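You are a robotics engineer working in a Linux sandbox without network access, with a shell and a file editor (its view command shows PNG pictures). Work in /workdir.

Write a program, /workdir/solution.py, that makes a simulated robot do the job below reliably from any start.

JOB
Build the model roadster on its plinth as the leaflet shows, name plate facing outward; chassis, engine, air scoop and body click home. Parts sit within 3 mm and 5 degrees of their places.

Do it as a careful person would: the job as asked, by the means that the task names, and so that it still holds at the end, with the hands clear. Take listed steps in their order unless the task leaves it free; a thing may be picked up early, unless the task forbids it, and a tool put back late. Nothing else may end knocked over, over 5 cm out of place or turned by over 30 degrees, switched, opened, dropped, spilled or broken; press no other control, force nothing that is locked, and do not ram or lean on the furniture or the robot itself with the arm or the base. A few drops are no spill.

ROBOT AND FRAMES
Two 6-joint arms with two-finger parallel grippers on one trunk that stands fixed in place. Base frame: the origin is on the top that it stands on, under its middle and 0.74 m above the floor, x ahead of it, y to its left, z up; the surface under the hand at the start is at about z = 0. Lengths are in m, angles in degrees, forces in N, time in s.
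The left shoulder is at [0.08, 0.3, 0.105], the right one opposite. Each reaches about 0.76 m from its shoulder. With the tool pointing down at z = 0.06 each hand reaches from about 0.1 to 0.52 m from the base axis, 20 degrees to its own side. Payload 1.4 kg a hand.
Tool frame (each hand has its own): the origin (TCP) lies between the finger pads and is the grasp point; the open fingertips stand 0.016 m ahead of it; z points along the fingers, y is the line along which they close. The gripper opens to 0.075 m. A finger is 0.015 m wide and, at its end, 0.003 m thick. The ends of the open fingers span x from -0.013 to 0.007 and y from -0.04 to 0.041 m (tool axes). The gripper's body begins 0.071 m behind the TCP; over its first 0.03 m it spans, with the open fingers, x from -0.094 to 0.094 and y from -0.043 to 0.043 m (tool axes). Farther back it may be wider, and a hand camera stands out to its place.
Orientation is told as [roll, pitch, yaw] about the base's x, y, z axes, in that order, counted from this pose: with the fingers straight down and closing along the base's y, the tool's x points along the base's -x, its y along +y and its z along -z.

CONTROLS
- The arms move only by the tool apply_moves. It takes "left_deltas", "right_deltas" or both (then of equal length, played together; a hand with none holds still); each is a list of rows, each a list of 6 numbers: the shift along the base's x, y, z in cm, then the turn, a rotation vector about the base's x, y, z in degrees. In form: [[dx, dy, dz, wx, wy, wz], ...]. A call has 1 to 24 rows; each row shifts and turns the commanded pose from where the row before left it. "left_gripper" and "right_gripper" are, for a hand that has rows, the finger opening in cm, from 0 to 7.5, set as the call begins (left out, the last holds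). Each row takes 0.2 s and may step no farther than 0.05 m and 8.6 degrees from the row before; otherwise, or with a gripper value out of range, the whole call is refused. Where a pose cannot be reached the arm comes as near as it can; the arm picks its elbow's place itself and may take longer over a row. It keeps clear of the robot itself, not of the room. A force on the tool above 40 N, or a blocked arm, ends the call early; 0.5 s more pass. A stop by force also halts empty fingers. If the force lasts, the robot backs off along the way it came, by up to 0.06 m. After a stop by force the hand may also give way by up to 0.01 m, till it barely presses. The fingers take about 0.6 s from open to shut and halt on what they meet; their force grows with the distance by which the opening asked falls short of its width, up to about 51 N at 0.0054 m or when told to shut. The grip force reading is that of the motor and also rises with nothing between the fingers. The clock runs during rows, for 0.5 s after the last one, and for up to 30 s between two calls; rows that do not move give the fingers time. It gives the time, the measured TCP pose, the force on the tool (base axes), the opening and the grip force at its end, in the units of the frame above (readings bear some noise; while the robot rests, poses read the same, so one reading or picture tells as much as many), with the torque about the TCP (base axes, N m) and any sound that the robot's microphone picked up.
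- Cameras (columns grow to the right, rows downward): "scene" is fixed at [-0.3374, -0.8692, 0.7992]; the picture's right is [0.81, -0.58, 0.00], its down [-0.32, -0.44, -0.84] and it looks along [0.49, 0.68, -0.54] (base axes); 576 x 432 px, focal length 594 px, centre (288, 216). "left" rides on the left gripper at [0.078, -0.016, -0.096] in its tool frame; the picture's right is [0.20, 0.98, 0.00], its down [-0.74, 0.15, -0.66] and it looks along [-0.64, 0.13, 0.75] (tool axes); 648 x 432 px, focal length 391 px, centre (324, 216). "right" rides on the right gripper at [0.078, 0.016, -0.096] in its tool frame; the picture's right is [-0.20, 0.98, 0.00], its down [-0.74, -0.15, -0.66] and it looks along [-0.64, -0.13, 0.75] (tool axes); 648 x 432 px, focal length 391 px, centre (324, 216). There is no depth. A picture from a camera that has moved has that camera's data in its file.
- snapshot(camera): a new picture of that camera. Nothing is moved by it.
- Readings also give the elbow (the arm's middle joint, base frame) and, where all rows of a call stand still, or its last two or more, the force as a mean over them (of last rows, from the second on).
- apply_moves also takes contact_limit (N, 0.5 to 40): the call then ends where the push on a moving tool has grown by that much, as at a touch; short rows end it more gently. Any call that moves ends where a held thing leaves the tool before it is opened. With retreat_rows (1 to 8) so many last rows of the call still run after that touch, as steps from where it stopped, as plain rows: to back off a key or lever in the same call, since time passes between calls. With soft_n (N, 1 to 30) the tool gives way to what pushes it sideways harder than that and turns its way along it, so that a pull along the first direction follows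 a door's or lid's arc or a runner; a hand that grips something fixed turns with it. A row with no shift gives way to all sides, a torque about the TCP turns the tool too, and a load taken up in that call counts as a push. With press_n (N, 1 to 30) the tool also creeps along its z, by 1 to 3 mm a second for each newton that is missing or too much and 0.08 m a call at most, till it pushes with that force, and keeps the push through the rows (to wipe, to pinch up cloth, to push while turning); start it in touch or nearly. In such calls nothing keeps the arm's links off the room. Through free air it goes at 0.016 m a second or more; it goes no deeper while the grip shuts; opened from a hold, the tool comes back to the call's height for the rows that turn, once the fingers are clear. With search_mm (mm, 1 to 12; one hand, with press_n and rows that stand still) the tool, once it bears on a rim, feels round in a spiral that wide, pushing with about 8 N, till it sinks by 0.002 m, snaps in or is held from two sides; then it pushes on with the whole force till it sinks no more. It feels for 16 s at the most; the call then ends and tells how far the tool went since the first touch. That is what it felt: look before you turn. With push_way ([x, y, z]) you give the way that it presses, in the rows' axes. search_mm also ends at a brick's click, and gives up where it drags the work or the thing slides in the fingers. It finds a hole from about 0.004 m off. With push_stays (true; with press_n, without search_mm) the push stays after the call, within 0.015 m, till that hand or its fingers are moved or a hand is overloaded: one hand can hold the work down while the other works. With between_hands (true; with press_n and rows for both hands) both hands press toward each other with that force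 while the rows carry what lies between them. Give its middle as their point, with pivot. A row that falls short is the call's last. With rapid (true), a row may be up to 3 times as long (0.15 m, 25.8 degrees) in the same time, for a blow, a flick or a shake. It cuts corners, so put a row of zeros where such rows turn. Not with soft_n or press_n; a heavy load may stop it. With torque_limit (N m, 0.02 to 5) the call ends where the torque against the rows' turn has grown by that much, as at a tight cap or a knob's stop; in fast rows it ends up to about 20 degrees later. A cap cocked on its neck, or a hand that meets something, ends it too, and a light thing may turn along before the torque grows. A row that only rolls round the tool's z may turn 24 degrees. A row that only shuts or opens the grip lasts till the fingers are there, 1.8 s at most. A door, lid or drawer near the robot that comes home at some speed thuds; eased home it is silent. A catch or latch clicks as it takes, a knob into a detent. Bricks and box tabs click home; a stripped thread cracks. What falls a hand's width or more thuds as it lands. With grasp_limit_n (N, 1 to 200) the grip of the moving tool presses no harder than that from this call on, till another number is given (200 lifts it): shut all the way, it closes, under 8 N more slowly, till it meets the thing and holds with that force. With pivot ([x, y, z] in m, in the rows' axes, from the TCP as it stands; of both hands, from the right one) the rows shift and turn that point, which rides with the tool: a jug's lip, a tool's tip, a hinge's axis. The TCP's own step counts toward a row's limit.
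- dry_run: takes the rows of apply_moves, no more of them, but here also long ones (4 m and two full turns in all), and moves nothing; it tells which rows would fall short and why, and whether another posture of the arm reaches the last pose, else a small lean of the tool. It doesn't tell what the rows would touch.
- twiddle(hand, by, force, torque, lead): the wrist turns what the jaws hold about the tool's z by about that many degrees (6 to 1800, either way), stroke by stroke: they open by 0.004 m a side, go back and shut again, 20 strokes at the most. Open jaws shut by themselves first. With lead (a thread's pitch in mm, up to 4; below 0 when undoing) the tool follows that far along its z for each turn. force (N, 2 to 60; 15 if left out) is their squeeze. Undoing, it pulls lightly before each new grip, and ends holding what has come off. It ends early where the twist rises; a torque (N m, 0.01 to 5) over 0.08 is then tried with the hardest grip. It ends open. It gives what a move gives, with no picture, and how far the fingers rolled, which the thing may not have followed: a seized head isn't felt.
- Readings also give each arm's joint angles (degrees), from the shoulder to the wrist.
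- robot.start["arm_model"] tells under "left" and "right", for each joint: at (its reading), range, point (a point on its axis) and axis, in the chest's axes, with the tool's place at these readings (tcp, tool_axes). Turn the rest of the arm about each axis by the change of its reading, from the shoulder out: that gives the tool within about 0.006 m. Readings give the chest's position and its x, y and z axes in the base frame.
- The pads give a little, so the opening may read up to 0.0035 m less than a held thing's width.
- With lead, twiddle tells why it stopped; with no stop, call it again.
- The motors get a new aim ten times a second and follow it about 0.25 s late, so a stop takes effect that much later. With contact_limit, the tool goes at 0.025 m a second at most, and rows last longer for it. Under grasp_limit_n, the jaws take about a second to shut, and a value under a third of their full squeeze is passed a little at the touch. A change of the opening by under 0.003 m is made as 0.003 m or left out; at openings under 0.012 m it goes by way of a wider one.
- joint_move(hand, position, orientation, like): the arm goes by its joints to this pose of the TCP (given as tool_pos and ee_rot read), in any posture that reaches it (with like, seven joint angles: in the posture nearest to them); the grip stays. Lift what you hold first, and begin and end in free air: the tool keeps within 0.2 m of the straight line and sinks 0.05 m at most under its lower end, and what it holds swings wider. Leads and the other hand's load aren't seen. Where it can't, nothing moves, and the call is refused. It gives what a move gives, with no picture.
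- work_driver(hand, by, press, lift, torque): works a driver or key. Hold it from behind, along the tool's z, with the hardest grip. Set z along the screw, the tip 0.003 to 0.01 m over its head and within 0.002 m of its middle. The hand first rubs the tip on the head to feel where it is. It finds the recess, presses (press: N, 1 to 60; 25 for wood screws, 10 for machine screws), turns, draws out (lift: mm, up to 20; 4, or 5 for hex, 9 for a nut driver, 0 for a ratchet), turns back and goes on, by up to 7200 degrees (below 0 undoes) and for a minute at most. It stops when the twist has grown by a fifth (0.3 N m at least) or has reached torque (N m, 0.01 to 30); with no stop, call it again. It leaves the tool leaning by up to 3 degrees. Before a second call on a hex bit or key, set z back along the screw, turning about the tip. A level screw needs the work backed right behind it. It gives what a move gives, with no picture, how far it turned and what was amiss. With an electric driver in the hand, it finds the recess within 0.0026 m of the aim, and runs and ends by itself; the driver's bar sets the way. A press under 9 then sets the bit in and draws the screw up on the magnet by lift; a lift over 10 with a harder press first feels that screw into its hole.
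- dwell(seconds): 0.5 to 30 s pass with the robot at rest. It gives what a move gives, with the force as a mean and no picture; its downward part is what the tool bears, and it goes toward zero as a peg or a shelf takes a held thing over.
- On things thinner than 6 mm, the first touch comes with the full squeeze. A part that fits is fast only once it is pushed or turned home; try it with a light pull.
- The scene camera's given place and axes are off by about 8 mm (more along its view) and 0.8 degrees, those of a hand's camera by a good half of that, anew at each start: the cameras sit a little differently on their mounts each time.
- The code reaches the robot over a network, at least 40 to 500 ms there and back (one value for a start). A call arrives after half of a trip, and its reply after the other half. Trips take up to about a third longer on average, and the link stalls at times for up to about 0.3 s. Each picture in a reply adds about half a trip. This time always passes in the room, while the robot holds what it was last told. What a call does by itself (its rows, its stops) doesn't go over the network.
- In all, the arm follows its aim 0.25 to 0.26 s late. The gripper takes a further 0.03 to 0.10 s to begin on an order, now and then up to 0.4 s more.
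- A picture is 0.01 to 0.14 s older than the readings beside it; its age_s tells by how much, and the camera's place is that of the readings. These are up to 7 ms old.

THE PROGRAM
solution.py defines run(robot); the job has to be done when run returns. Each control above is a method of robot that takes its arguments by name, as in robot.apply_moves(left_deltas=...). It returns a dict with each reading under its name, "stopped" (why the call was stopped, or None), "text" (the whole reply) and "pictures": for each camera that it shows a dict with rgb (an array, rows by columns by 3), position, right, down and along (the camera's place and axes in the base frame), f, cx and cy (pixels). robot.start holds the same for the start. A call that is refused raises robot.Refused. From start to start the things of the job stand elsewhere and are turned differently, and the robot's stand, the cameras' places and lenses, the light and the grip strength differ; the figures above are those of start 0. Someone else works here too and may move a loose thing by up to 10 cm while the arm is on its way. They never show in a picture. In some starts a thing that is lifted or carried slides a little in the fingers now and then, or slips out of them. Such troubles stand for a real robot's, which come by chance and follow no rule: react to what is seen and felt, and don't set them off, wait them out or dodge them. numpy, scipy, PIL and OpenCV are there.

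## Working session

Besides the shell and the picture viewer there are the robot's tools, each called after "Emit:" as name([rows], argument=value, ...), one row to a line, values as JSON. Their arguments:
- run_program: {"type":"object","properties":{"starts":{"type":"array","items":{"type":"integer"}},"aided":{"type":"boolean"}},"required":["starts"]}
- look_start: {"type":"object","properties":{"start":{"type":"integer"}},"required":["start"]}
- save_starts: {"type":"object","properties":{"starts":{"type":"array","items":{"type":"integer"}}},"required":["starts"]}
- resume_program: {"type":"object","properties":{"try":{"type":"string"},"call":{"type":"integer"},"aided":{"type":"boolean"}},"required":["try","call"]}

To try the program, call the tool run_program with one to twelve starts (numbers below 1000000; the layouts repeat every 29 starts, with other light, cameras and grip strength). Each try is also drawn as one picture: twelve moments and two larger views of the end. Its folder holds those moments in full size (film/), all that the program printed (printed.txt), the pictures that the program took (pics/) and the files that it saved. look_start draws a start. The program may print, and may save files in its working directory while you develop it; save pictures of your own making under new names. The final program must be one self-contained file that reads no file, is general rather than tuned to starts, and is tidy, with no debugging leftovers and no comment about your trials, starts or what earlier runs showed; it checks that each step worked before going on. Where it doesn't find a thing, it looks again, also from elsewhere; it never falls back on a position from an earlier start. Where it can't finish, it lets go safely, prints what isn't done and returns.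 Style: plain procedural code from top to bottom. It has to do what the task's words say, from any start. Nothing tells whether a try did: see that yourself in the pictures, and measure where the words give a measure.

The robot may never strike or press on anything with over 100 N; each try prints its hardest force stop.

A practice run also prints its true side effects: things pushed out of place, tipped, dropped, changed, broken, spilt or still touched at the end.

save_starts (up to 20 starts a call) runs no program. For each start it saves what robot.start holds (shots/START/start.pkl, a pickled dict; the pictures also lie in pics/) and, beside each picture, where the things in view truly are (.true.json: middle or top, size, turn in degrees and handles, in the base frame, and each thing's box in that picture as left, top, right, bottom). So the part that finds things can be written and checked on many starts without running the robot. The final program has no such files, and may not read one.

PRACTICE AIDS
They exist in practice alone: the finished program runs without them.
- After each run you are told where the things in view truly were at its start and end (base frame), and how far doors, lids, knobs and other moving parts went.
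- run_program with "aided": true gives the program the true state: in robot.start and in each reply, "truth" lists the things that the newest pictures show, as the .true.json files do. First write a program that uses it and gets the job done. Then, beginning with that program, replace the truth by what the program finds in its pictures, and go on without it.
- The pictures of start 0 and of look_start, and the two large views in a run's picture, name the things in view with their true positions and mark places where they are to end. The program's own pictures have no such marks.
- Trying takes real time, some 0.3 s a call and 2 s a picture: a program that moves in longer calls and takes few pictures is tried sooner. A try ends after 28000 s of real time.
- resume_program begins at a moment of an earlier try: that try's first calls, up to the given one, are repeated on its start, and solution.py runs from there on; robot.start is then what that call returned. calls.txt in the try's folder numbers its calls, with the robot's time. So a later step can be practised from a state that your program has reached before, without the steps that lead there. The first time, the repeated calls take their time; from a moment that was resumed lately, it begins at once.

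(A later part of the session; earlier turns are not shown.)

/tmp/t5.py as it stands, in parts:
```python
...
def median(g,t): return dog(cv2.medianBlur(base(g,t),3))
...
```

Emit:
run_program(starts=[197,199,200,201,202,204,206,210,211,215,220,227], aided=false)

```text
start 197: the program ran to its end; ended at 1367 s after 643 calls; force stops 0; side effects: none; picture: runs/044_start197/film.png
truly, at the start (base frame, m): model plinth middle [0.349, 0.048, 0.019], turned 11.0 degrees; thin-tyred axle middle [0.339, 0.397, 0.022], turned 7.0 degrees; fat-tyred axle middle [0.32, 0.135, 0.019], turned 95.0 degrees; model radiator middle [0.413, 0.226, 0.021], turned 104.0 degrees; bucket seat middle [0.4, -0.204, 0.022], turned 5.0 degrees; spare wheel middle [0.372, -0.254, 0.015], turned -90.0 degrees; model windscreen middle [0.445, -0.134, 0.02], turned -180.0 degrees; name plate middle [0.445, -0.239, 0.019], turned -90.0 degrees; model chassis middle [0.272, 0.321, 0.019], turned -83.0 degrees; model engine middle [0.444, 0.425, 0.017], turned -106.0 degrees; air scoop middle [0.388, 0.382, 0.014], turned -5.0 degrees; roadster body middle [0.299, -0.238, 0.023], turned 75.0 degrees; chassis parts board middle [0.341, 0.333, 0.005], turned -83.0 degrees; coach parts board middle [0.367, -0.189, 0.008], turned -90.0 degrees; roadster leaflet middle [0.606, 0.081, 0.133], turned -87.0 degrees; flannel middle [0.326, 0.6, 0.016], its own corners [[0.442, 0.65, 0.001], [0.378, 0.567, 0.001], [0.248, 0.531, 0.001], [0.252, 0.681, 0.001]], 33% lying open
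truly, at the end (base frame, m): model plinth middle [0.35, 0.048, 0.019], turned 11.0 degrees; thin-tyred axle middle [0.412, 0.069, 0.03], turned 11.0 degrees; fat-tyred axle middle [0.292, 0.043, 0.033], turned 11.0 degrees; model radiator middle [0.428, 0.071, 0.057], turned 12.0 degrees; bucket seat middle [0.317, 0.061, 0.063], turned 8.0 degrees; bucket seat middle [0.321, 0.038, 0.063], turned 12.0 degrees; spare wheel middle [0.286, 0.043, 0.073], turned 158.0 degrees; model windscreen middle [0.353, 0.056, 0.073], turned -169.0 degrees; name plate middle [0.362, -0.009, 0.027], turned 12.0 degrees; model chassis middle [0.352, 0.056, 0.041], turned 11.0 degrees; model engine middle [0.399, 0.066, 0.053], turned 11.0 degrees; air scoop middle [0.397, 0.065, 0.067], turned 12.0 degrees; roadster body middle [0.319, 0.049, 0.059], turned 11.0 degrees; flannel middle [0.326, 0.6, 0.016], its own corners [[0.442, 0.65, 0.001], [0.378, 0.567, 0.001], [0.248, 0.531, 0.001], [0.252, 0.681, 0.001]], 33% lying open; chassis parts board middle [0.341, 0.333, 0.005], turned -83.0 degrees; orange t-shirt middle [0.115, -0.666, 0.026], its own corners (two of the hem, then the upper outer ends) [[0.026, -0.619, 0.002], [0.143, -0.737, 0.002], [0.162, -0.715, 0.016], [0.093, -0.592, 0.001]], the middle of its top edge [0.223, -0.73, 0.008], 20% lying open
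The roadster is built.

start 199: the program ran to its end; ended at 1421 s after 684 calls; force stops 0; side effects: none; picture: runs/044_start199/film.png
truly, at the start (base frame, m): model plinth middle [0.349, -0.031, 0.019], turned 13.0 degrees; thin-tyred axle middle [0.386, 0.304, 0.022], turned 0.0 degrees; fat-tyred axle middle [0.384, 0.18, 0.025], turned 0.0 degrees; model radiator middle [0.479, 0.201, 0.021], turned -82.0 degrees; bucket seat middle [0.384, -0.171, 0.022], turned 95.0 degrees; bucket seat middle [0.331, -0.401, 0.019], turned -99.0 degrees; spare wheel middle [0.381, -0.346, 0.015], turned -91.0 degrees; model windscreen middle [0.457, -0.228, 0.02], turned 179.0 degrees; name plate middle [0.454, -0.333, 0.019], turned -91.0 degrees; model chassis middle [0.26, 0.262, 0.018], turned -121.0 degrees; model engine middle [0.473, 0.293, 0.017], turned -46.0 degrees; air scoop middle [0.502, 0.147, 0.007], turned -71.0 degrees; roadster body middle [0.284, -0.302, 0.023], turned 17.0 degrees; coach parts board middle [0.377, -0.281, 0.008], turned -91.0 degrees; chassis parts board middle [0.38, 0.24, 0.005], turned -90.0 degrees; flannel middle [0.326, 0.5, 0.016], its own corners [[0.442, 0.55, 0.001], [0.378, 0.467, 0.001], [0.248, 0.431, 0.001], [0.252, 0.581, 0.001]], 33% lying open
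truly, at the end (base frame, m): model plinth middle [0.349, -0.031, 0.019], turned 13.0 degrees; thin-tyred axle middle [0.412, -0.009, 0.03], turned 13.0 degrees; fat-tyred axle middle [0.29, -0.036, 0.033], turned -167.0 degrees; model radiator middle [0.426, -0.005, 0.057], turned 13.0 degrees; bucket seat middle [0.316, -0.019, 0.063], turned 11.0 degrees; bucket seat middle [0.321, -0.042, 0.063], turned 14.0 degrees; spare wheel middle [0.286, -0.038, 0.073], turned 179.0 degrees; model windscreen middle [0.352, -0.022, 0.073], turned -167.0 degrees; name plate middle [0.362, -0.088, 0.027], turned 14.0 degrees; model chassis middle [0.351, -0.023, 0.041], turned 13.0 degrees; model engine middle [0.397, -0.012, 0.053], turned 13.0 degrees; air scoop middle [0.396, -0.012, 0.067], turned 13.0 degrees; roadster body middle [0.318, -0.031, 0.059], turned 13.0 degrees; flannel middle [0.326, 0.5, 0.016], its own corners [[0.442, 0.55, 0.001], [0.378, 0.467, 0.001], [0.248, 0.431, 0.001], [0.252, 0.581, 0.001]], 33% lying open; coach parts board middle [0.378, -0.281, 0.008], turned -92.0 degrees; chassis parts board middle [0.38, 0.24, 0.005], turned -90.0 degrees
The roadster is built.

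start 200: the program ran to its end; ended at 1521 s after 771 calls; force stops 0; side effects: none; picture: runs/044_start200/film.png
truly, at the start (base frame, m): model plinth middle [0.298, 0.061, 0.019], turned -167.0 degrees; thin-tyred axle middle [0.336, 0.404, 0.022], turned 0.0 degrees; fat-tyred axle middle [0.334, 0.28, 0.025], turned 0.0 degrees; model radiator middle [0.403, 0.242, 0.021], turned -114.0 degrees; bucket seat middle [0.3, -0.063, 0.016], turned 22.0 degrees; bucket seat middle [0.302, -0.307, 0.021], turned 40.0 degrees; spare wheel middle [0.335, -0.255, 0.015], turned -90.0 degrees; model windscreen middle [0.408, -0.135, 0.02], turned 180.0 degrees; name plate middle [0.408, -0.24, 0.019], turned -90.0 degrees; model chassis middle [0.247, 0.39, 0.019], turned -81.0 degrees; model engine middle [0.408, 0.414, 0.017], turned -90.0 degrees; air scoop middle [0.409, 0.367, 0.014], turned 0.0 degrees; roadster body middle [0.231, -0.157, 0.023], turned -16.0 degrees; chassis parts board middle [0.33, 0.34, 0.005], turned -90.0 degrees; coach parts board middle [0.33, -0.19, 0.008], turned -90.0 degrees; roadster leaflet middle [0.558, 0.09, 0.133], turned -92.0 degrees
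truly, at the end (base frame, m): model plinth middle [0.298, 0.061, 0.019], turned -167.0 degrees; thin-tyred axle middle [0.235, 0.04, 0.03], turned 13.0 degrees; fat-tyred axle middle [0.356, 0.067, 0.033], turned 13.0 degrees; model radiator middle [0.22, 0.036, 0.057], turned -168.0 degrees; bucket seat middle [0.331, 0.048, 0.063], turned -171.0 degrees; bucket seat middle [0.326, 0.071, 0.063], turned -167.0 degrees; spare wheel middle [0.361, 0.067, 0.073], turned -5.0 degrees; model windscreen middle [0.295, 0.053, 0.073], turned -168.0 degrees; name plate middle [0.286, 0.118, 0.027], turned -168.0 degrees; model chassis middle [0.296, 0.053, 0.041], turned -168.0 degrees; model engine middle [0.249, 0.042, 0.053], turned -167.0 degrees; air scoop middle [0.251, 0.043, 0.067], turned -168.0 degrees; roadster body middle [0.329, 0.06, 0.059], turned -168.0 degrees; flannel middle [0.276, 0.6, 0.015], its own corners [[0.392, 0.65, 0.001], [0.328, 0.567, 0.001], [0.195, 0.528, 0.003], [0.202, 0.681, 0.001]], 33% lying open; chassis parts board middle [0.329, 0.34, 0.005], turned -90.0 degrees; orange t-shirt middle [0.065, -0.666, 0.026], its own corners (two of the hem, then the upper outer ends) [[-0.024, -0.619, 0.002], [0.093, -0.737, 0.002], [0.112, -0.715, 0.016], [0.043, -0.592, 0.001]], the middle of its top edge [0.173, -0.73, 0.008], 20% lying open
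The roadster is built.

start 201: the program ran to its end; ended at 1475 s after 693 calls; force stops 0; side effects: none; picture: runs/044_start201/film.png
truly, at the start (base frame, m): model plinth middle [0.299, 0.109, 0.019], turned 95.0 degrees; thin-tyred axle middle [0.386, 0.454, 0.022], turned 0.0 degrees; fat-tyred axle middle [0.384, 0.33, 0.025], turned 0.0 degrees; model radiator middle [0.482, 0.245, 0.015], turned -44.0 degrees; spare wheel middle [0.397, -0.218, 0.015], turned -88.0 degrees; name plate middle [0.47, -0.201, 0.019], turned -88.0 degrees; model chassis middle [0.264, 0.439, 0.018], turned 113.0 degrees; model engine middle [0.495, 0.446, 0.016], turned 154.0 degrees; air scoop middle [0.458, 0.39, 0.014], turned -90.0 degrees; roadster body middle [0.298, -0.236, 0.023], turned -39.0 degrees; chassis parts board middle [0.38, 0.39, 0.005], turned -90.0 degrees; coach parts board middle [0.39, -0.154, 0.008], turned -88.0 degrees; roadster leaflet middle [0.621, 0.137, 0.133], turned -89.0 degrees; flannel middle [0.326, 0.65, 0.016], its own corners [[0.442, 0.7, 0.001], [0.378, 0.617, 0.001], [0.248, 0.581, 0.001], [0.252, 0.731, 0.001]], 33% lying open
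truly, at the end (base frame, m): model plinth middle [0.3, 0.109, 0.019], turned 95.0 degrees; thin-tyred axle middle [0.287, 0.174, 0.03], turned -85.0 degrees; fat-tyred axle middle [0.296, 0.05, 0.033], turned 95.0 degrees; model radiator middle [0.285, 0.189, 0.057], turned 94.0 degrees; bucket seat middle [0.283, 0.078, 0.063], turned 95.0 degrees; bucket seat middle [0.306, 0.08, 0.063], turned 95.0 degrees; spare wheel middle [0.298, 0.045, 0.073], turned -40.0 degrees; model windscreen middle [0.292, 0.113, 0.073], turned 95.0 degrees; name plate middle [0.358, 0.114, 0.027], turned 95.0 degrees; model chassis middle [0.292, 0.112, 0.041], turned 95.0 degrees; model engine middle [0.288, 0.159, 0.053], turned 94.0 degrees; air scoop middle [0.288, 0.158, 0.067], turned 95.0 degrees; roadster body middle [0.295, 0.078, 0.059], turned 95.0 degrees; chassis parts board middle [0.379, 0.39, 0.005], turned -90.0 degrees; orange t-shirt middle [0.115, -0.616, 0.026], its own corners (two of the hem, then the upper outer ends) [[0.026, -0.569, 0.002], [0.143, -0.687, 0.002], [0.162, -0.665, 0.016], [0.093, -0.542, 0.001]], the middle of its top edge [0.223, -0.68, 0.008], 20% lying open; flannel middle [0.326, 0.65, 0.016], its own corners [[0.442, 0.7, 0.001], [0.378, 0.617, 0.001], [0.248, 0.581, 0.001], [0.252, 0.731, 0.001]], 33% lying open
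The roadster is built.

start 202: the program ran to its end; ended at 1526 s after 729 calls; force stops 0; side effects: none; picture: runs/044_start202/film.png
truly, at the start (base frame, m): model plinth middle [0.33, 0.012, 0.019], turned -99.0 degrees; thin-tyred axle middle [0.336, 0.354, 0.022], turned 0.0 degrees; fat-tyred axle middle [0.334, 0.23, 0.025], turned 0.0 degrees; model radiator middle [0.42, 0.18, 0.021], turned 129.0 degrees; bucket seat middle [0.358, -0.158, 0.022], turned -29.0 degrees; bucket seat middle [0.276, -0.349, 0.022], turned 25.0 degrees; spare wheel middle [0.348, -0.312, 0.015], turned -90.0 degrees; model windscreen middle [0.42, -0.192, 0.02], turned -180.0 degrees; name plate middle [0.421, -0.297, 0.019], turned -90.0 degrees; model chassis middle [0.26, 0.286, 0.019], turned -90.0 degrees; model engine middle [0.436, 0.351, 0.017], turned -110.0 degrees; air scoop middle [0.405, 0.269, 0.014], turned -102.0 degrees; roadster body middle [0.241, -0.238, 0.023], turned -7.0 degrees; chassis parts board middle [0.33, 0.29, 0.005], turned -90.0 degrees; coach parts board middle [0.343, -0.247, 0.008], turned -90.0 degrees; flannel middle [0.276, 0.55, 0.016], its own corners [[0.392, 0.6, 0.001], [0.328, 0.517, 0.001], [0.198, 0.481, 0.001], [0.202, 0.631, 0.001]], 33% lying open
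truly, at the end (base frame, m): model plinth middle [0.33, 0.012, 0.019], turned -99.0 degrees; thin-tyred axle middle [0.326, -0.054, 0.03], turned 81.0 degrees; fat-tyred axle middle [0.345, 0.068, 0.033], turned -99.0 degrees; model radiator middle [0.325, -0.069, 0.057], turned -98.0 degrees; bucket seat middle [0.353, 0.039, 0.063], turned -98.0 degrees; bucket seat middle [0.33, 0.042, 0.063], turned -98.0 degrees; spare wheel middle [0.347, 0.073, 0.073], turned 50.0 degrees; model windscreen middle [0.336, 0.006, 0.073], turned 81.0 degrees; name plate middle [0.272, 0.021, 0.027], turned -99.0 degrees; model chassis middle [0.336, 0.007, 0.041], turned -99.0 degrees; model engine middle [0.329, -0.04, 0.053], turned -99.0 degrees; air scoop middle [0.329, -0.038, 0.067], turned -99.0 degrees; roadster body middle [0.342, 0.041, 0.059], turned -99.0 degrees; flannel middle [0.276, 0.55, 0.016], its own corners [[0.392, 0.6, 0.001], [0.328, 0.517, 0.001], [0.197, 0.481, 0.001], [0.202, 0.631, 0.001]], 33% lying open; chassis parts board middle [0.329, 0.29, 0.005], turned -90.0 degrees; coach parts board middle [0.343, -0.247, 0.008], turned -90.0 degrees
The roadster is built.

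start 204: the program ran to its end; ended at 1735 s after 793 calls; force stops 0; side effects: none; picture: runs/044_start204/film.png
truly, at the start (base frame, m): model plinth middle [0.222, 0.106, 0.019], turned -88.0 degrees; thin-tyred axle middle [0.246, 0.438, 0.022], turned -2.0 degrees; fat-tyred axle middle [0.241, 0.314, 0.025], turned -2.0 degrees; model radiator middle [0.337, 0.308, 0.021], turned 160.0 degrees; bucket seat middle [0.247, -0.047, 0.022], turned -79.0 degrees; bucket seat middle [0.373, -0.18, 0.014], turned 153.0 degrees; spare wheel middle [0.241, -0.206, 0.015], turned -90.0 degrees; model windscreen middle [0.313, -0.086, 0.02], turned -180.0 degrees; name plate middle [0.314, -0.191, 0.019], turned -90.0 degrees; model chassis middle [0.148, 0.432, 0.019], turned -90.0 degrees; model engine middle [0.319, 0.445, 0.017], turned -92.0 degrees; air scoop middle [0.335, 0.366, 0.014], turned 57.0 degrees; roadster body middle [0.13, -0.133, 0.023], turned 28.0 degrees; chassis parts board middle [0.238, 0.375, 0.005], turned -92.0 degrees; roadster leaflet middle [0.475, 0.122, 0.133], turned -90.0 degrees; coach parts board middle [0.235, -0.141, 0.008], turned -90.0 degrees
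truly, at the end (base frame, m): model plinth middle [0.221, 0.106, 0.019], turned -88.0 degrees; thin-tyred axle middle [0.232, 0.041, 0.03], turned -87.0 degrees; fat-tyred axle middle [0.225, 0.165, 0.033], turned 92.0 degrees; model radiator middle [0.232, 0.026, 0.057], turned -87.0 degrees; bucket seat middle [0.239, 0.137, 0.063], turned -87.0 degrees; bucket seat middle [0.215, 0.135, 0.063], turned -87.0 degrees; spare wheel middle [0.226, 0.169, 0.073], turned -128.0 degrees; model windscreen middle [0.228, 0.101, 0.073], turned -87.0 degrees; name plate middle [0.162, 0.104, 0.027], turned -87.0 degrees; model chassis middle [0.229, 0.103, 0.041], turned -87.0 degrees; model engine middle [0.231, 0.055, 0.053], turned -87.0 degrees; air scoop middle [0.231, 0.057, 0.067], turned -88.0 degrees; roadster body middle [0.227, 0.137, 0.059], turned -88.0 degrees; chassis parts board middle [0.239, 0.374, 0.005], turned -92.0 degrees; orange t-shirt middle [-0.035, -0.616, 0.026], its own corners (two of the hem, then the upper outer ends) [[-0.124, -0.569, 0.002], [-0.007, -0.687, 0.002], [0.012, -0.665, 0.016], [-0.057, -0.542, 0.001]], the middle of its top edge [0.073, -0.68, 0.008], 20% lying open; coach parts board middle [0.232, -0.142, 0.008], turned -90.0 degrees
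The roadster is built.

start 206: the program ran to its end; ended at 1563 s after 806 calls; force stops 0; side effects: none; picture: runs/044_start206/film.png
truly, at the start (base frame, m): model plinth middle [0.379, -0.068, 0.019], turned -94.0 degrees; thin-tyred axle middle [0.386, 0.254, 0.022], turned 0.0 degrees; fat-tyred axle middle [0.384, 0.13, 0.025], turned 0.0 degrees; model radiator middle [0.462, 0.207, 0.021], turned -140.0 degrees; bucket seat middle [0.38, -0.217, 0.02], turned 77.0 degrees; bucket seat middle [0.391, -0.347, 0.022], turned -104.0 degrees; spare wheel middle [0.401, -0.403, 0.015], turned -89.0 degrees; model windscreen middle [0.472, -0.281, 0.02], turned -179.0 degrees; name plate middle [0.474, -0.386, 0.019], turned -89.0 degrees; model chassis middle [0.274, 0.266, 0.019], turned -58.0 degrees; model engine middle [0.458, 0.264, 0.017], turned -90.0 degrees; air scoop middle [0.274, 0.149, 0.014], turned 74.0 degrees; roadster body middle [0.327, -0.406, 0.023], turned -87.0 degrees; coach parts board middle [0.395, -0.338, 0.008], turned -89.0 degrees; chassis parts board middle [0.38, 0.19, 0.005], turned -90.0 degrees; flannel middle [0.326, 0.45, 0.016], its own corners [[0.442, 0.5, 0.001], [0.378, 0.417, 0.001], [0.248, 0.381, 0.001], [0.252, 0.531, 0.001]], 33% lying open
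truly, at the end (base frame, m): model plinth middle [0.379, -0.068, 0.019], turned -94.0 degrees; thin-tyred axle middle [0.383, -0.134, 0.03], turned 86.0 degrees; fat-tyred axle middle [0.392, -0.01, 0.033], turned 86.0 degrees; model radiator middle [0.381, -0.15, 0.057], turned -93.0 degrees; bucket seat middle [0.4, -0.04, 0.063], turned -94.0 degrees; bucket seat middle [0.377, -0.039, 0.063], turned -94.0 degrees; spare wheel middle [0.391, -0.006, 0.073], turned 93.0 degrees; model windscreen middle [0.386, -0.074, 0.073], turned 86.0 degrees; name plate middle [0.321, -0.064, 0.027], turned -94.0 degrees; model chassis middle [0.386, -0.073, 0.041], turned -94.0 degrees; model engine middle [0.383, -0.12, 0.053], turned -94.0 degrees; air scoop middle [0.383, -0.118, 0.067], turned -93.0 degrees; roadster body middle [0.389, -0.039, 0.059], turned -94.0 degrees; flannel middle [0.326, 0.45, 0.016], its own corners [[0.442, 0.5, 0.001], [0.378, 0.417, 0.001], [0.248, 0.381, 0.001], [0.252, 0.531, 0.001]], 33% lying open; coach parts board middle [0.395, -0.339, 0.008], turned -89.0 degrees; chassis parts board middle [0.38, 0.19, 0.005], turned -90.0 degrees
The roadster is built.

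start 210: the program ran to its end; ended at 1434 s after 711 calls; force stops 0; side effects: none; picture: runs/044_start210/film.png
truly, at the start (base frame, m): model plinth middle [0.306, 0.068, 0.019], turned 147.0 degrees; thin-tyred axle middle [0.384, 0.408, 0.022], turned -1.0 degrees; fat-tyred axle middle [0.285, 0.347, 0.025], turned 169.0 degrees; model radiator middle [0.441, 0.294, 0.021], turned 168.0 degrees; bucket seat middle [0.392, -0.053, 0.014], turned -106.0 degrees; bucket seat middle [0.275, -0.092, 0.022], turned 45.0 degrees; spare wheel middle [0.38, -0.257, 0.015], turned -92.0 degrees; model windscreen middle [0.458, -0.141, 0.02], turned 178.0 degrees; name plate middle [0.453, -0.246, 0.019], turned -92.0 degrees; model chassis middle [0.256, 0.245, 0.018], turned 171.0 degrees; model engine middle [0.496, 0.401, 0.015], turned -72.0 degrees; air scoop middle [0.277, 0.421, 0.014], turned 158.0 degrees; roadster body middle [0.271, -0.21, 0.023], turned 26.0 degrees; chassis parts board middle [0.377, 0.344, 0.005], turned -91.0 degrees; coach parts board middle [0.378, -0.192, 0.008], turned -92.0 degrees; roadster leaflet middle [0.609, 0.11, 0.133], turned -90.0 degrees
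truly, at the end (base frame, m): model plinth middle [0.306, 0.068, 0.019], turned 147.0 degrees; thin-tyred axle middle [0.245, 0.097, 0.03], turned 147.0 degrees; fat-tyred axle middle [0.351, 0.03, 0.033], turned -33.0 degrees; model radiator middle [0.233, 0.106, 0.057], turned 147.0 degrees; bucket seat middle [0.333, 0.056, 0.063], turned 147.0 degrees; bucket seat middle [0.321, 0.036, 0.063], turned 147.0 degrees; spare wheel middle [0.355, 0.028, 0.073], turned 87.0 degrees; model windscreen middle [0.298, 0.065, 0.073], turned 148.0 degrees; name plate middle [0.338, 0.118, 0.027], turned 148.0 degrees; model chassis middle [0.299, 0.064, 0.041], turned 147.0 degrees; model engine middle [0.259, 0.09, 0.053], turned 147.0 degrees; air scoop middle [0.26, 0.089, 0.067], turned 147.0 degrees; roadster body middle [0.327, 0.046, 0.059], turned 147.0 degrees; flannel middle [0.326, 0.6, 0.016], its own corners [[0.442, 0.65, 0.001], [0.378, 0.567, 0.001], [0.246, 0.53, 0.003], [0.252, 0.681, 0.001]], 33% lying open; chassis parts board middle [0.378, 0.344, 0.005], turned -91.0 degrees; orange t-shirt middle [0.115, -0.666, 0.026], its own corners (two of the hem, then the upper outer ends) [[0.026, -0.619, 0.002], [0.143, -0.737, 0.002], [0.162, -0.715, 0.016], [0.093, -0.592, 0.001]], the middle of its top edge [0.223, -0.73, 0.008], 20% lying open
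The roadster is built.

start 211: the program ran to its end; ended at 1690 s after 838 calls; force stops 0; side effects: none; picture: runs/044_start211/film.png
truly, at the start (base frame, m): model plinth middle [0.39, 0.079, 0.019], turned -176.0 degrees; thin-tyred axle middle [0.386, 0.404, 0.022], turned 0.0 degrees; fat-tyred axle middle [0.409, 0.245, 0.023], turned 175.0 degrees; model radiator middle [0.496, 0.191, 0.015], turned 156.0 degrees; bucket seat middle [0.317, -0.048, 0.016], turned -27.0 degrees; bucket seat middle [0.396, -0.192, 0.022], turned -39.0 degrees; spare wheel middle [0.377, -0.266, 0.015], turned -85.0 degrees; model windscreen middle [0.44, -0.14, 0.02], turned -175.0 degrees; name plate middle [0.449, -0.245, 0.019], turned -85.0 degrees; model chassis middle [0.263, 0.329, 0.018], turned -36.0 degrees; model engine middle [0.496, 0.402, 0.015], turned -88.0 degrees; air scoop middle [0.431, 0.427, 0.014], turned 28.0 degrees; roadster body middle [0.296, -0.283, 0.023], turned 84.0 degrees; chassis parts board middle [0.38, 0.34, 0.005], turned -90.0 degrees; coach parts board middle [0.367, -0.201, 0.008], turned -85.0 degrees; roadster leaflet middle [0.62, 0.07, 0.133], turned -90.0 degrees
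truly, at the end (base frame, m): model plinth middle [0.39, 0.08, 0.019], turned -176.0 degrees; thin-tyred axle middle [0.325, 0.067, 0.03], turned 4.0 degrees; fat-tyred axle middle [0.447, 0.077, 0.033], turned 4.0 degrees; model radiator middle [0.309, 0.067, 0.057], turned -176.0 degrees; bucket seat middle [0.42, 0.063, 0.063], turned -175.0 degrees; bucket seat middle [0.419, 0.085, 0.063], turned -176.0 degrees; spare wheel middle [0.453, 0.077, 0.073], turned -148.0 degrees; model windscreen middle [0.385, 0.072, 0.073], turned -176.0 degrees; name plate middle [0.386, 0.138, 0.027], turned -177.0 degrees; model chassis middle [0.386, 0.072, 0.041], turned -176.0 degrees; model engine middle [0.339, 0.069, 0.053], turned -177.0 degrees; air scoop middle [0.34, 0.069, 0.067], turned -176.0 degrees; roadster body middle [0.42, 0.074, 0.059], turned -176.0 degrees; flannel middle [0.326, 0.6, 0.016], its own corners [[0.442, 0.65, 0.001], [0.378, 0.567, 0.001], [0.248, 0.531, 0.001], [0.252, 0.681, 0.001]], 33% lying open; chassis parts board middle [0.38, 0.34, 0.005], turned -90.0 degrees; orange t-shirt middle [0.115, -0.666, 0.026], its own corners (two of the hem, then the upper outer ends) [[0.026, -0.619, 0.002], [0.143, -0.737, 0.002], [0.162, -0.715, 0.016], [0.093, -0.592, 0.001]], the middle of its top edge [0.223, -0.73, 0.008], 20% lying open
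The roadster is built.

start 215: the program ran to its end; ended at 1727 s after 848 calls; force stops 0; side effects: none; picture: runs/044_start215/film.png
truly, at the start (base frame, m): model plinth middle [0.316, 0.032, 0.019], turned 174.0 degrees; thin-tyred axle middle [0.341, 0.353, 0.022], turned -2.0 degrees; fat-tyred axle middle [0.335, 0.229, 0.025], turned -2.0 degrees; model radiator middle [0.249, 0.19, 0.021], turned -137.0 degrees; bucket seat middle [0.335, -0.161, 0.022], turned -90.0 degrees; bucket seat middle [0.423, -0.133, 0.022], turned -178.0 degrees; spare wheel middle [0.335, -0.305, 0.015], turned -90.0 degrees; model windscreen middle [0.408, -0.185, 0.02], turned 180.0 degrees; name plate middle [0.408, -0.29, 0.019], turned -90.0 degrees; model chassis middle [0.259, 0.33, 0.019], turned 71.0 degrees; model engine middle [0.401, 0.331, 0.017], turned -125.0 degrees; air scoop middle [0.46, 0.251, 0.007], turned 87.0 degrees; roadster body middle [0.246, -0.242, 0.023], turned 167.0 degrees; chassis parts board middle [0.333, 0.29, 0.005], turned -92.0 degrees; coach parts board middle [0.33, -0.24, 0.008], turned -90.0 degrees; flannel middle [0.276, 0.55, 0.016], its own corners [[0.392, 0.6, 0.001], [0.328, 0.517, 0.001], [0.198, 0.481, 0.001], [0.202, 0.631, 0.001]], 33% lying open
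truly, at the end (base frame, m): model plinth middle [0.316, 0.032, 0.019], turned 174.0 degrees; thin-tyred axle middle [0.25, 0.031, 0.03], turned -6.0 degrees; fat-tyred axle middle [0.372, 0.019, 0.033], turned 174.0 degrees; model radiator middle [0.235, 0.033, 0.057], turned 174.0 degrees; bucket seat middle [0.345, 0.033, 0.063], turned 174.0 degrees; bucket seat middle [0.343, 0.011, 0.063], turned 174.0 degrees; spare wheel middle [0.378, 0.018, 0.073], turned -15.0 degrees; model windscreen middle [0.31, 0.025, 0.073], turned 174.0 degrees; name plate middle [0.322, 0.09, 0.027], turned 174.0 degrees; model chassis middle [0.311, 0.025, 0.041], turned 174.0 degrees; model engine middle [0.264, 0.03, 0.053], turned 175.0 degrees; air scoop middle [0.265, 0.03, 0.067], turned 174.0 degrees; roadster body middle [0.345, 0.022, 0.059], turned 174.0 degrees; flannel middle [0.273, 0.546, 0.014], its own corners [[0.392, 0.6, 0.001], [0.328, 0.517, 0.001], [0.194, 0.473, 0.001], [0.201, 0.629, 0.001]], 39% lying open; chassis parts board middle [0.333, 0.29, 0.005], turned -92.0 degrees; coach parts board middle [0.329, -0.24, 0.008], turned -90.0 degrees
The roadster is built.

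start 220: the program ran to its end; ended at 1242 s after 582 calls; force stops 0; side effects: none; picture: runs/044_start220/film.png
truly, at the start (base frame, m): model plinth middle [0.223, 0.097, 0.019], turned 171.0 degrees; thin-tyred axle middle [0.297, 0.414, 0.022], turned 98.0 degrees; fat-tyred axle middle [0.284, 0.28, 0.025], turned 0.0 degrees; model radiator middle [0.354, 0.227, 0.021], turned 157.0 degrees; bucket seat middle [0.332, -0.055, 0.016], turned -120.0 degrees; spare wheel middle [0.286, -0.259, 0.015], turned -91.0 degrees; model windscreen middle [0.361, -0.14, 0.02], turned 179.0 degrees; name plate middle [0.359, -0.245, 0.019], turned -91.0 degrees; model chassis middle [0.21, 0.336, 0.019], turned -90.0 degrees; model engine middle [0.374, 0.356, 0.017], turned 19.0 degrees; air scoop middle [0.408, 0.295, 0.007], turned -119.0 degrees; roadster body middle [0.17, -0.085, 0.022], turned 157.0 degrees; chassis parts board middle [0.28, 0.34, 0.005], turned -90.0 degrees; coach parts board middle [0.282, -0.194, 0.008], turned -91.0 degrees; roadster leaflet middle [0.517, 0.058, 0.133], turned -91.0 degrees; flannel middle [0.226, 0.6, 0.016], its own corners [[0.342, 0.65, 0.001], [0.278, 0.567, 0.001], [0.148, 0.531, 0.001], [0.152, 0.681, 0.001]], 33% lying open
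truly, at the end (base frame, m): model plinth middle [0.217, 0.104, 0.019], turned 170.0 degrees; thin-tyred axle middle [0.149, 0.103, 0.03], turned -10.0 degrees; fat-tyred axle middle [0.273, 0.086, 0.033], turned 170.0 degrees; model radiator middle [0.136, 0.11, 0.057], turned 171.0 degrees; spare wheel middle [0.286, -0.259, 0.015], turned -91.0 degrees; model windscreen middle [0.361, -0.14, 0.02], turned 179.0 degrees; name plate middle [0.359, -0.245, 0.019], turned -91.0 degrees; model chassis middle [0.212, 0.098, 0.041], turned 171.0 degrees; model engine middle [0.165, 0.105, 0.053], turned 170.0 degrees; roadster body middle [0.17, -0.085, 0.022], turned 157.0 degrees; flannel middle [0.226, 0.6, 0.016], its own corners [[0.342, 0.65, 0.001], [0.278, 0.567, 0.001], [0.147, 0.531, 0.001], [0.152, 0.681, 0.001]], 33% lying open; chassis parts board middle [0.275, 0.342, 0.005], turned -91.0 degrees; coach parts board middle [0.282, -0.194, 0.008], turned -91.0 degrees; orange t-shirt middle [0.015, -0.666, 0.026], its own corners (two of the hem, then the upper outer ends) [[-0.074, -0.619, 0.002], [0.043, -0.737, 0.002], [0.062, -0.715, 0.016], [-0.007, -0.592, 0.001]], the middle of its top edge [0.123, -0.73, 0.008], 20% lying open
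Not done: air scoop, seat, seat, body, spare wheel, windscreen, name plate

start 227: the program ran to its end; ended at 1311 s after 643 calls; force stops 0; side effects: none; picture: runs/044_start227/film.png
truly, at the start (base frame, m): model plinth middle [0.276, 0.031, 0.019], turned -90.0 degrees; thin-tyred axle middle [0.321, 0.367, 0.022], turned 2.0 degrees; fat-tyred axle middle [0.352, 0.225, 0.025], turned 173.0 degrees; model radiator middle [0.399, 0.231, 0.021], turned -178.0 degrees; bucket seat middle [0.281, -0.305, 0.022], turned -120.0 degrees; spare wheel middle [0.344, -0.309, 0.015], turned -93.0 degrees; model windscreen middle [0.423, -0.193, 0.02], turned 177.0 degrees; name plate middle [0.418, -0.298, 0.019], turned -93.0 degrees; model chassis middle [0.248, 0.296, 0.019], turned -88.0 degrees; model engine middle [0.391, 0.351, 0.017], turned -105.0 degrees; air scoop middle [0.439, 0.194, 0.012], turned -51.0 degrees; roadster body middle [0.242, -0.175, 0.023], turned -170.0 degrees; chassis parts board middle [0.318, 0.303, 0.005], turned -88.0 degrees; coach parts board middle [0.343, -0.244, 0.008], turned -93.0 degrees; flannel middle [0.276, 0.55, 0.016], its own corners [[0.392, 0.6, 0.001], [0.328, 0.517, 0.001], [0.198, 0.481, 0.001], [0.202, 0.631, 0.001]], 33% lying open; roadster leaflet middle [0.57, 0.02, 0.133], turned -90.0 degrees
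truly, at the end (base frame, m): model plinth middle [0.276, 0.031, 0.019], turned -90.0 degrees; thin-tyred axle middle [0.282, -0.035, 0.03], turned 90.0 degrees; fat-tyred axle middle [0.283, 0.089, 0.033], turned 90.0 degrees; model radiator middle [0.283, -0.05, 0.057], turned -90.0 degrees; bucket seat middle [0.295, 0.06, 0.063], turned -90.0 degrees; bucket seat middle [0.272, 0.06, 0.063], turned -90.0 degrees; spare wheel middle [0.284, 0.093, 0.073], turned -17.0 degrees; model windscreen middle [0.284, 0.025, 0.073], turned 90.0 degrees; name plate middle [0.218, 0.031, 0.027], turned -90.0 degrees; model chassis middle [0.283, 0.027, 0.041], turned -90.0 degrees; model engine middle [0.283, -0.021, 0.053], turned -91.0 degrees; air scoop middle [0.283, -0.019, 0.067], turned -91.0 degrees; roadster body middle [0.284, 0.061, 0.059], turned -90.0 degrees; flannel middle [0.276, 0.55, 0.016], its own corners [[0.392, 0.6, 0.001], [0.328, 0.517, 0.001], [0.197, 0.48, 0.001], [0.202, 0.631, 0.001]], 33% lying open; chassis parts board middle [0.318, 0.303, 0.005], turned -88.0 degrees; coach parts board middle [0.343, -0.244, 0.008], turned -93.0 degrees
The roadster is built.
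```

```bash
cd /workdir; cat > dev/ends3.py <<'E'
import numpy as np
# plinth | front, rear, radiator, seat, seat, spare, screen, plate, chassis, engine, scoop, body  (x y yaw)
D={197:"350 48 11|412 69 11 292 43 11 428 71 12 317 61 8 321 38 12 286 43 0 353 56 -169 362 -9 12 352 56 11 399 66 11 397 65 12 319 49 11",
199:"349 -31 13|412 -9 13 290 -36 -167 426 -5 13 316 -19 11 321 -42 14 286 -38 0 352 -22 -167 362 -88 14 351 -23 13 397 -12 13 396 -12 13 318 -31 13",
200:"298 61 -167|235 40 13 356 67 13 220 36 -168 331 48 -171 326 71 -167 361 67 0 295 53 -168 286 118 -168 296 53 -168 249 42 -167 251 43 -168 329 60 -168",
201:"300 109 95|287 174 -85 296 50 95 285 189 94 283 78 95 306 80 95 298 45 0 292 113 95 358 114 95 292 112 95 288 159 94 288 158 95 295 78 95",
202:"330 12 -99|326 -54 81 345 68 -99 325 -69 -98 353 39 -98 330 42 -98 347 73 0 336 6 81 272 21 -99 336 7 -99 329 -40 -99 329 -38 -99 342 41 -99",
204:"221 106 -88|232 41 -87 225 165 92 232 26 -87 239 137 -87 215 135 -87 226 169 0 228 101 -87 162 104 -87 229 103 -87 231 55 -87 231 57 -88 227 137 -88",
206:"379 -68 -94|383 -134 86 392 -10 86 381 -150 -93 400 -40 -94 377 -39 -94 391 -6 0 386 -74 86 321 -64 -94 386 -73 -94 383 -120 -94 383 -118 -93 389 -39 -94",
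210:"306 68 147|245 97 147 351 30 -33 233 106 147 321 36 147 333 56 147 355 28 0 298 65 148 338 118 148 299 64 147 259 90 147 260 89 147 327 46 147",
211:"390 80 -176|325 67 4 447 77 4 309 67 -176 420 63 -175 419 85 -176 453 77 0 385 72 -176 386 138 -177 386 72 -176 339 69 -177 340 69 -176 420 74 -176",
215:"316 32 174|250 31 -6 372 19 174 235 33 174 343 11 174 345 33 174 378 18 0 310 25 174 322 90 174 311 25 174 264 30 175 265 30 174 345 22 174",
227:"276 31 -90|282 -35 90 283 89 90 283 -50 -90 295 60 -90 272 60 -90 284 93 0 284 25 90 218 31 -90 283 27 -90 283 -21 -91 283 -19 -91 284 61 -90"}
N="front rear radiator seatL seatR spare screen plate chassis engine scoop body".split()
L={};A={}
for s,t in D.items():
    p,r=t.split('|');px,py,a=map(float,p.split());r=np.reshape(list(map(float,r.split())),(-1,3));b=np.radians(a)
    L[s]=(r[:,:2]-(px,py))@np.array([[np.cos(b),-np.sin(b)],[np.sin(b),np.cos(b)]])-(0,7.5)
    A[s]=np.array([0 if n=='spare' else (y-a+h)%(2*h)-h for n,y in zip(N,r[:,2]) for h in [90 if n in('front','rear','screen') else 180]])
home=np.median(list(L.values()),0);home[:2]=(66,0),(-58,0);print(dict(zip(N,home.round(1).tolist())))
for s in D:
    e=np.linalg.norm(L[s]-home,axis=1);k=e.argmax();j=np.abs(A[s]).argmax();print(s,'worst',N[k],e[k].round(1),'mm;',N[j],A[s][j],'deg')
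E
python dev/ends3.py
```

```text
{'front': [66.0, 0.0], 'rear': [-58.0, 0.0], 'radiator': [81.0, 0.2], 'seatL': [-29.4, 11.6], 'seatR': [-29.3, -11.5], 'spare': [-62.9, -0.1], 'screen': [5.1, -0.1], 'plate': [-0.0, -65.7], 'chassis': [3.7, -0.2], 'engine': [51.5, -0.0], 'scoop': [49.9, -0.0], 'body': [-30.0, -0.2]}
197 worst front 1.7 mm; seatL -3.0 deg
199 worst rear 1.1 mm; seatL -2.0 deg
200 worst front 1.2 mm; seatL -4.0 deg
201 worst rear 1.7 mm; radiator -1.0 deg
202 worst rear 1.5 mm; radiator 1.0 deg
204 worst rear 1.7 mm; front 1.0 deg
206 worst rear 1.6 mm; radiator 1.0 deg
210 worst front 1.7 mm; screen 1.0 deg
211 worst rear 1.4 mm; seatL 1.0 deg
215 worst seatL 1.0 mm; engine 1.0 deg
227 worst front 1.5 mm; engine -1.0 deg
```

View /workdir/runs/044_start220/film.png

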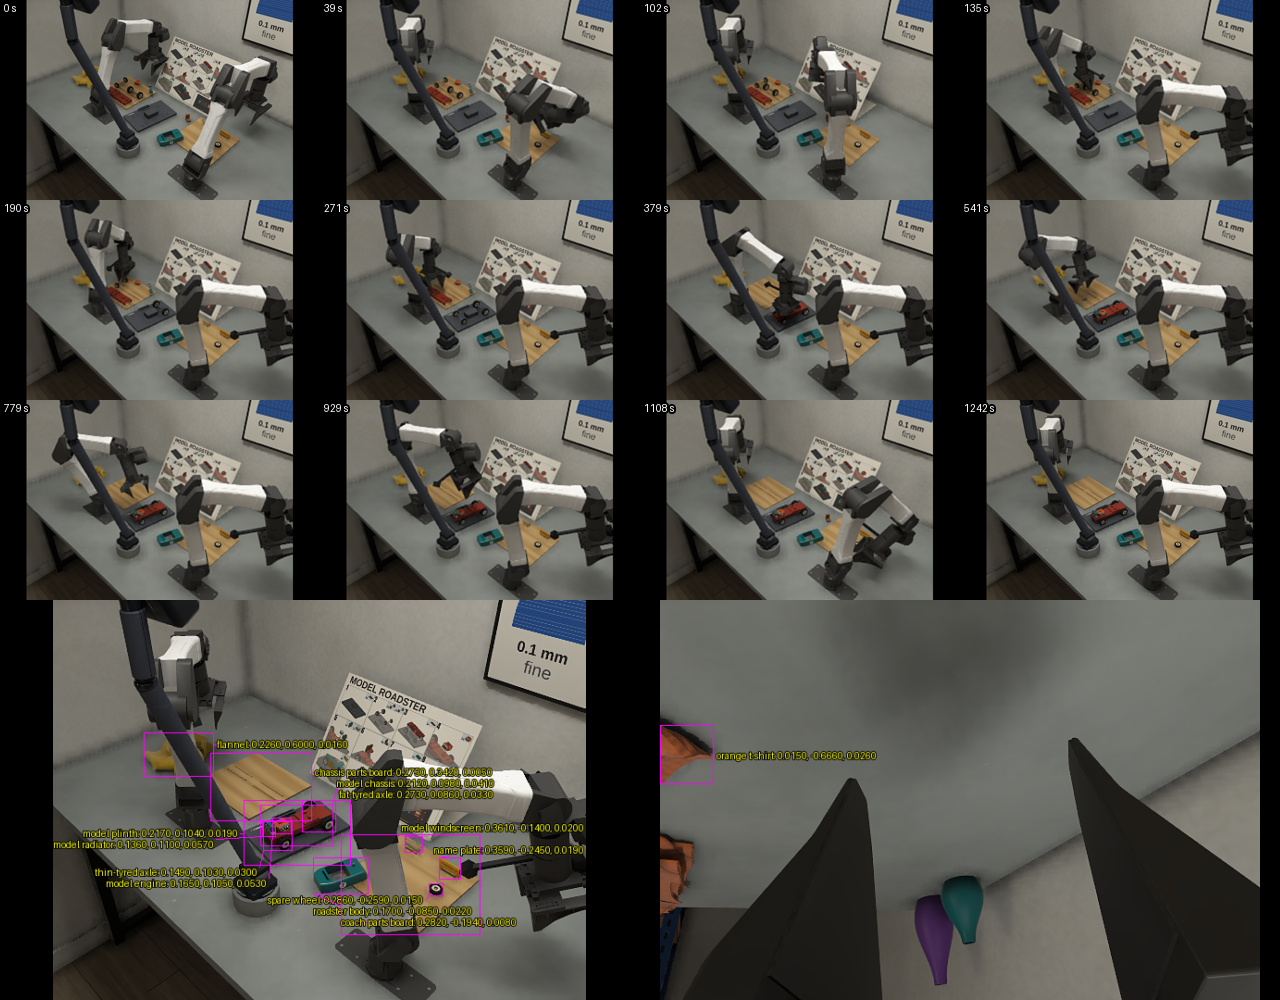

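```bash
cd /workdir; cat > dev/sheet.py <<'E'
import glob,os,cv2,numpy as np,sys
run,a,b=sys.argv[1],int(sys.argv[2]),int(sys.argv[3])
num=lambda f:int(os.path.basename(f).split('_')[0])
fs=sorted(glob.glob(f'/workdir/runs/{run}/pics/*.png'),key=num)[3:]
S=[l.split() for l in open(f'/workdir/runs/{run}/calls.txt')];S=[l for l in S if l[0].isdigit() and l[3]=='snapshot']
fs=[(f,s) for f,s in zip(fs,S) if a<=num(f)<=b]
print(len(fs))
for k in range(0,len(fs),36):
    ims=[]
    for f,s in fs[k:k+36]:
        im=cv2.resize(np.uint8(255*(cv2.imread(f)/255.)**.75),(324,216),interpolation=cv2.INTER_AREA);cv2.putText(im,f"{os.path.basename(f)[:-4]} c{s[0]} {s[1]}",(3,14),0,.5,(0,255,255),1);ims.append(im)
    ims+=[np.zeros_like(ims[0])]*(-len(ims)%6)
    cv2.imwrite(f'/tmp/m{k//36}.jpg',np.vstack([np.hstack(ims[i:i+6]) for i in range(0,len(ims),6)]))
E
python dev/sheet.py 044_start220 330 2000; ls runs/044_start220/pics/*.png | tail -3
```

```text
93
runs/044_start220/pics/629_left.png
runs/044_start220/pics/631_left.png
runs/044_start220/pics/635_left.png
```

Emit:
save_starts(starts=[220])

```text
shots/220: start.pkl, pics/000_scene.true.json, pics/000_right.true.json, pics/000_left.true.json
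```

```bash
cd /workdir; python dev/sheet.py 044_start220 225 2000
```

```text
112
```

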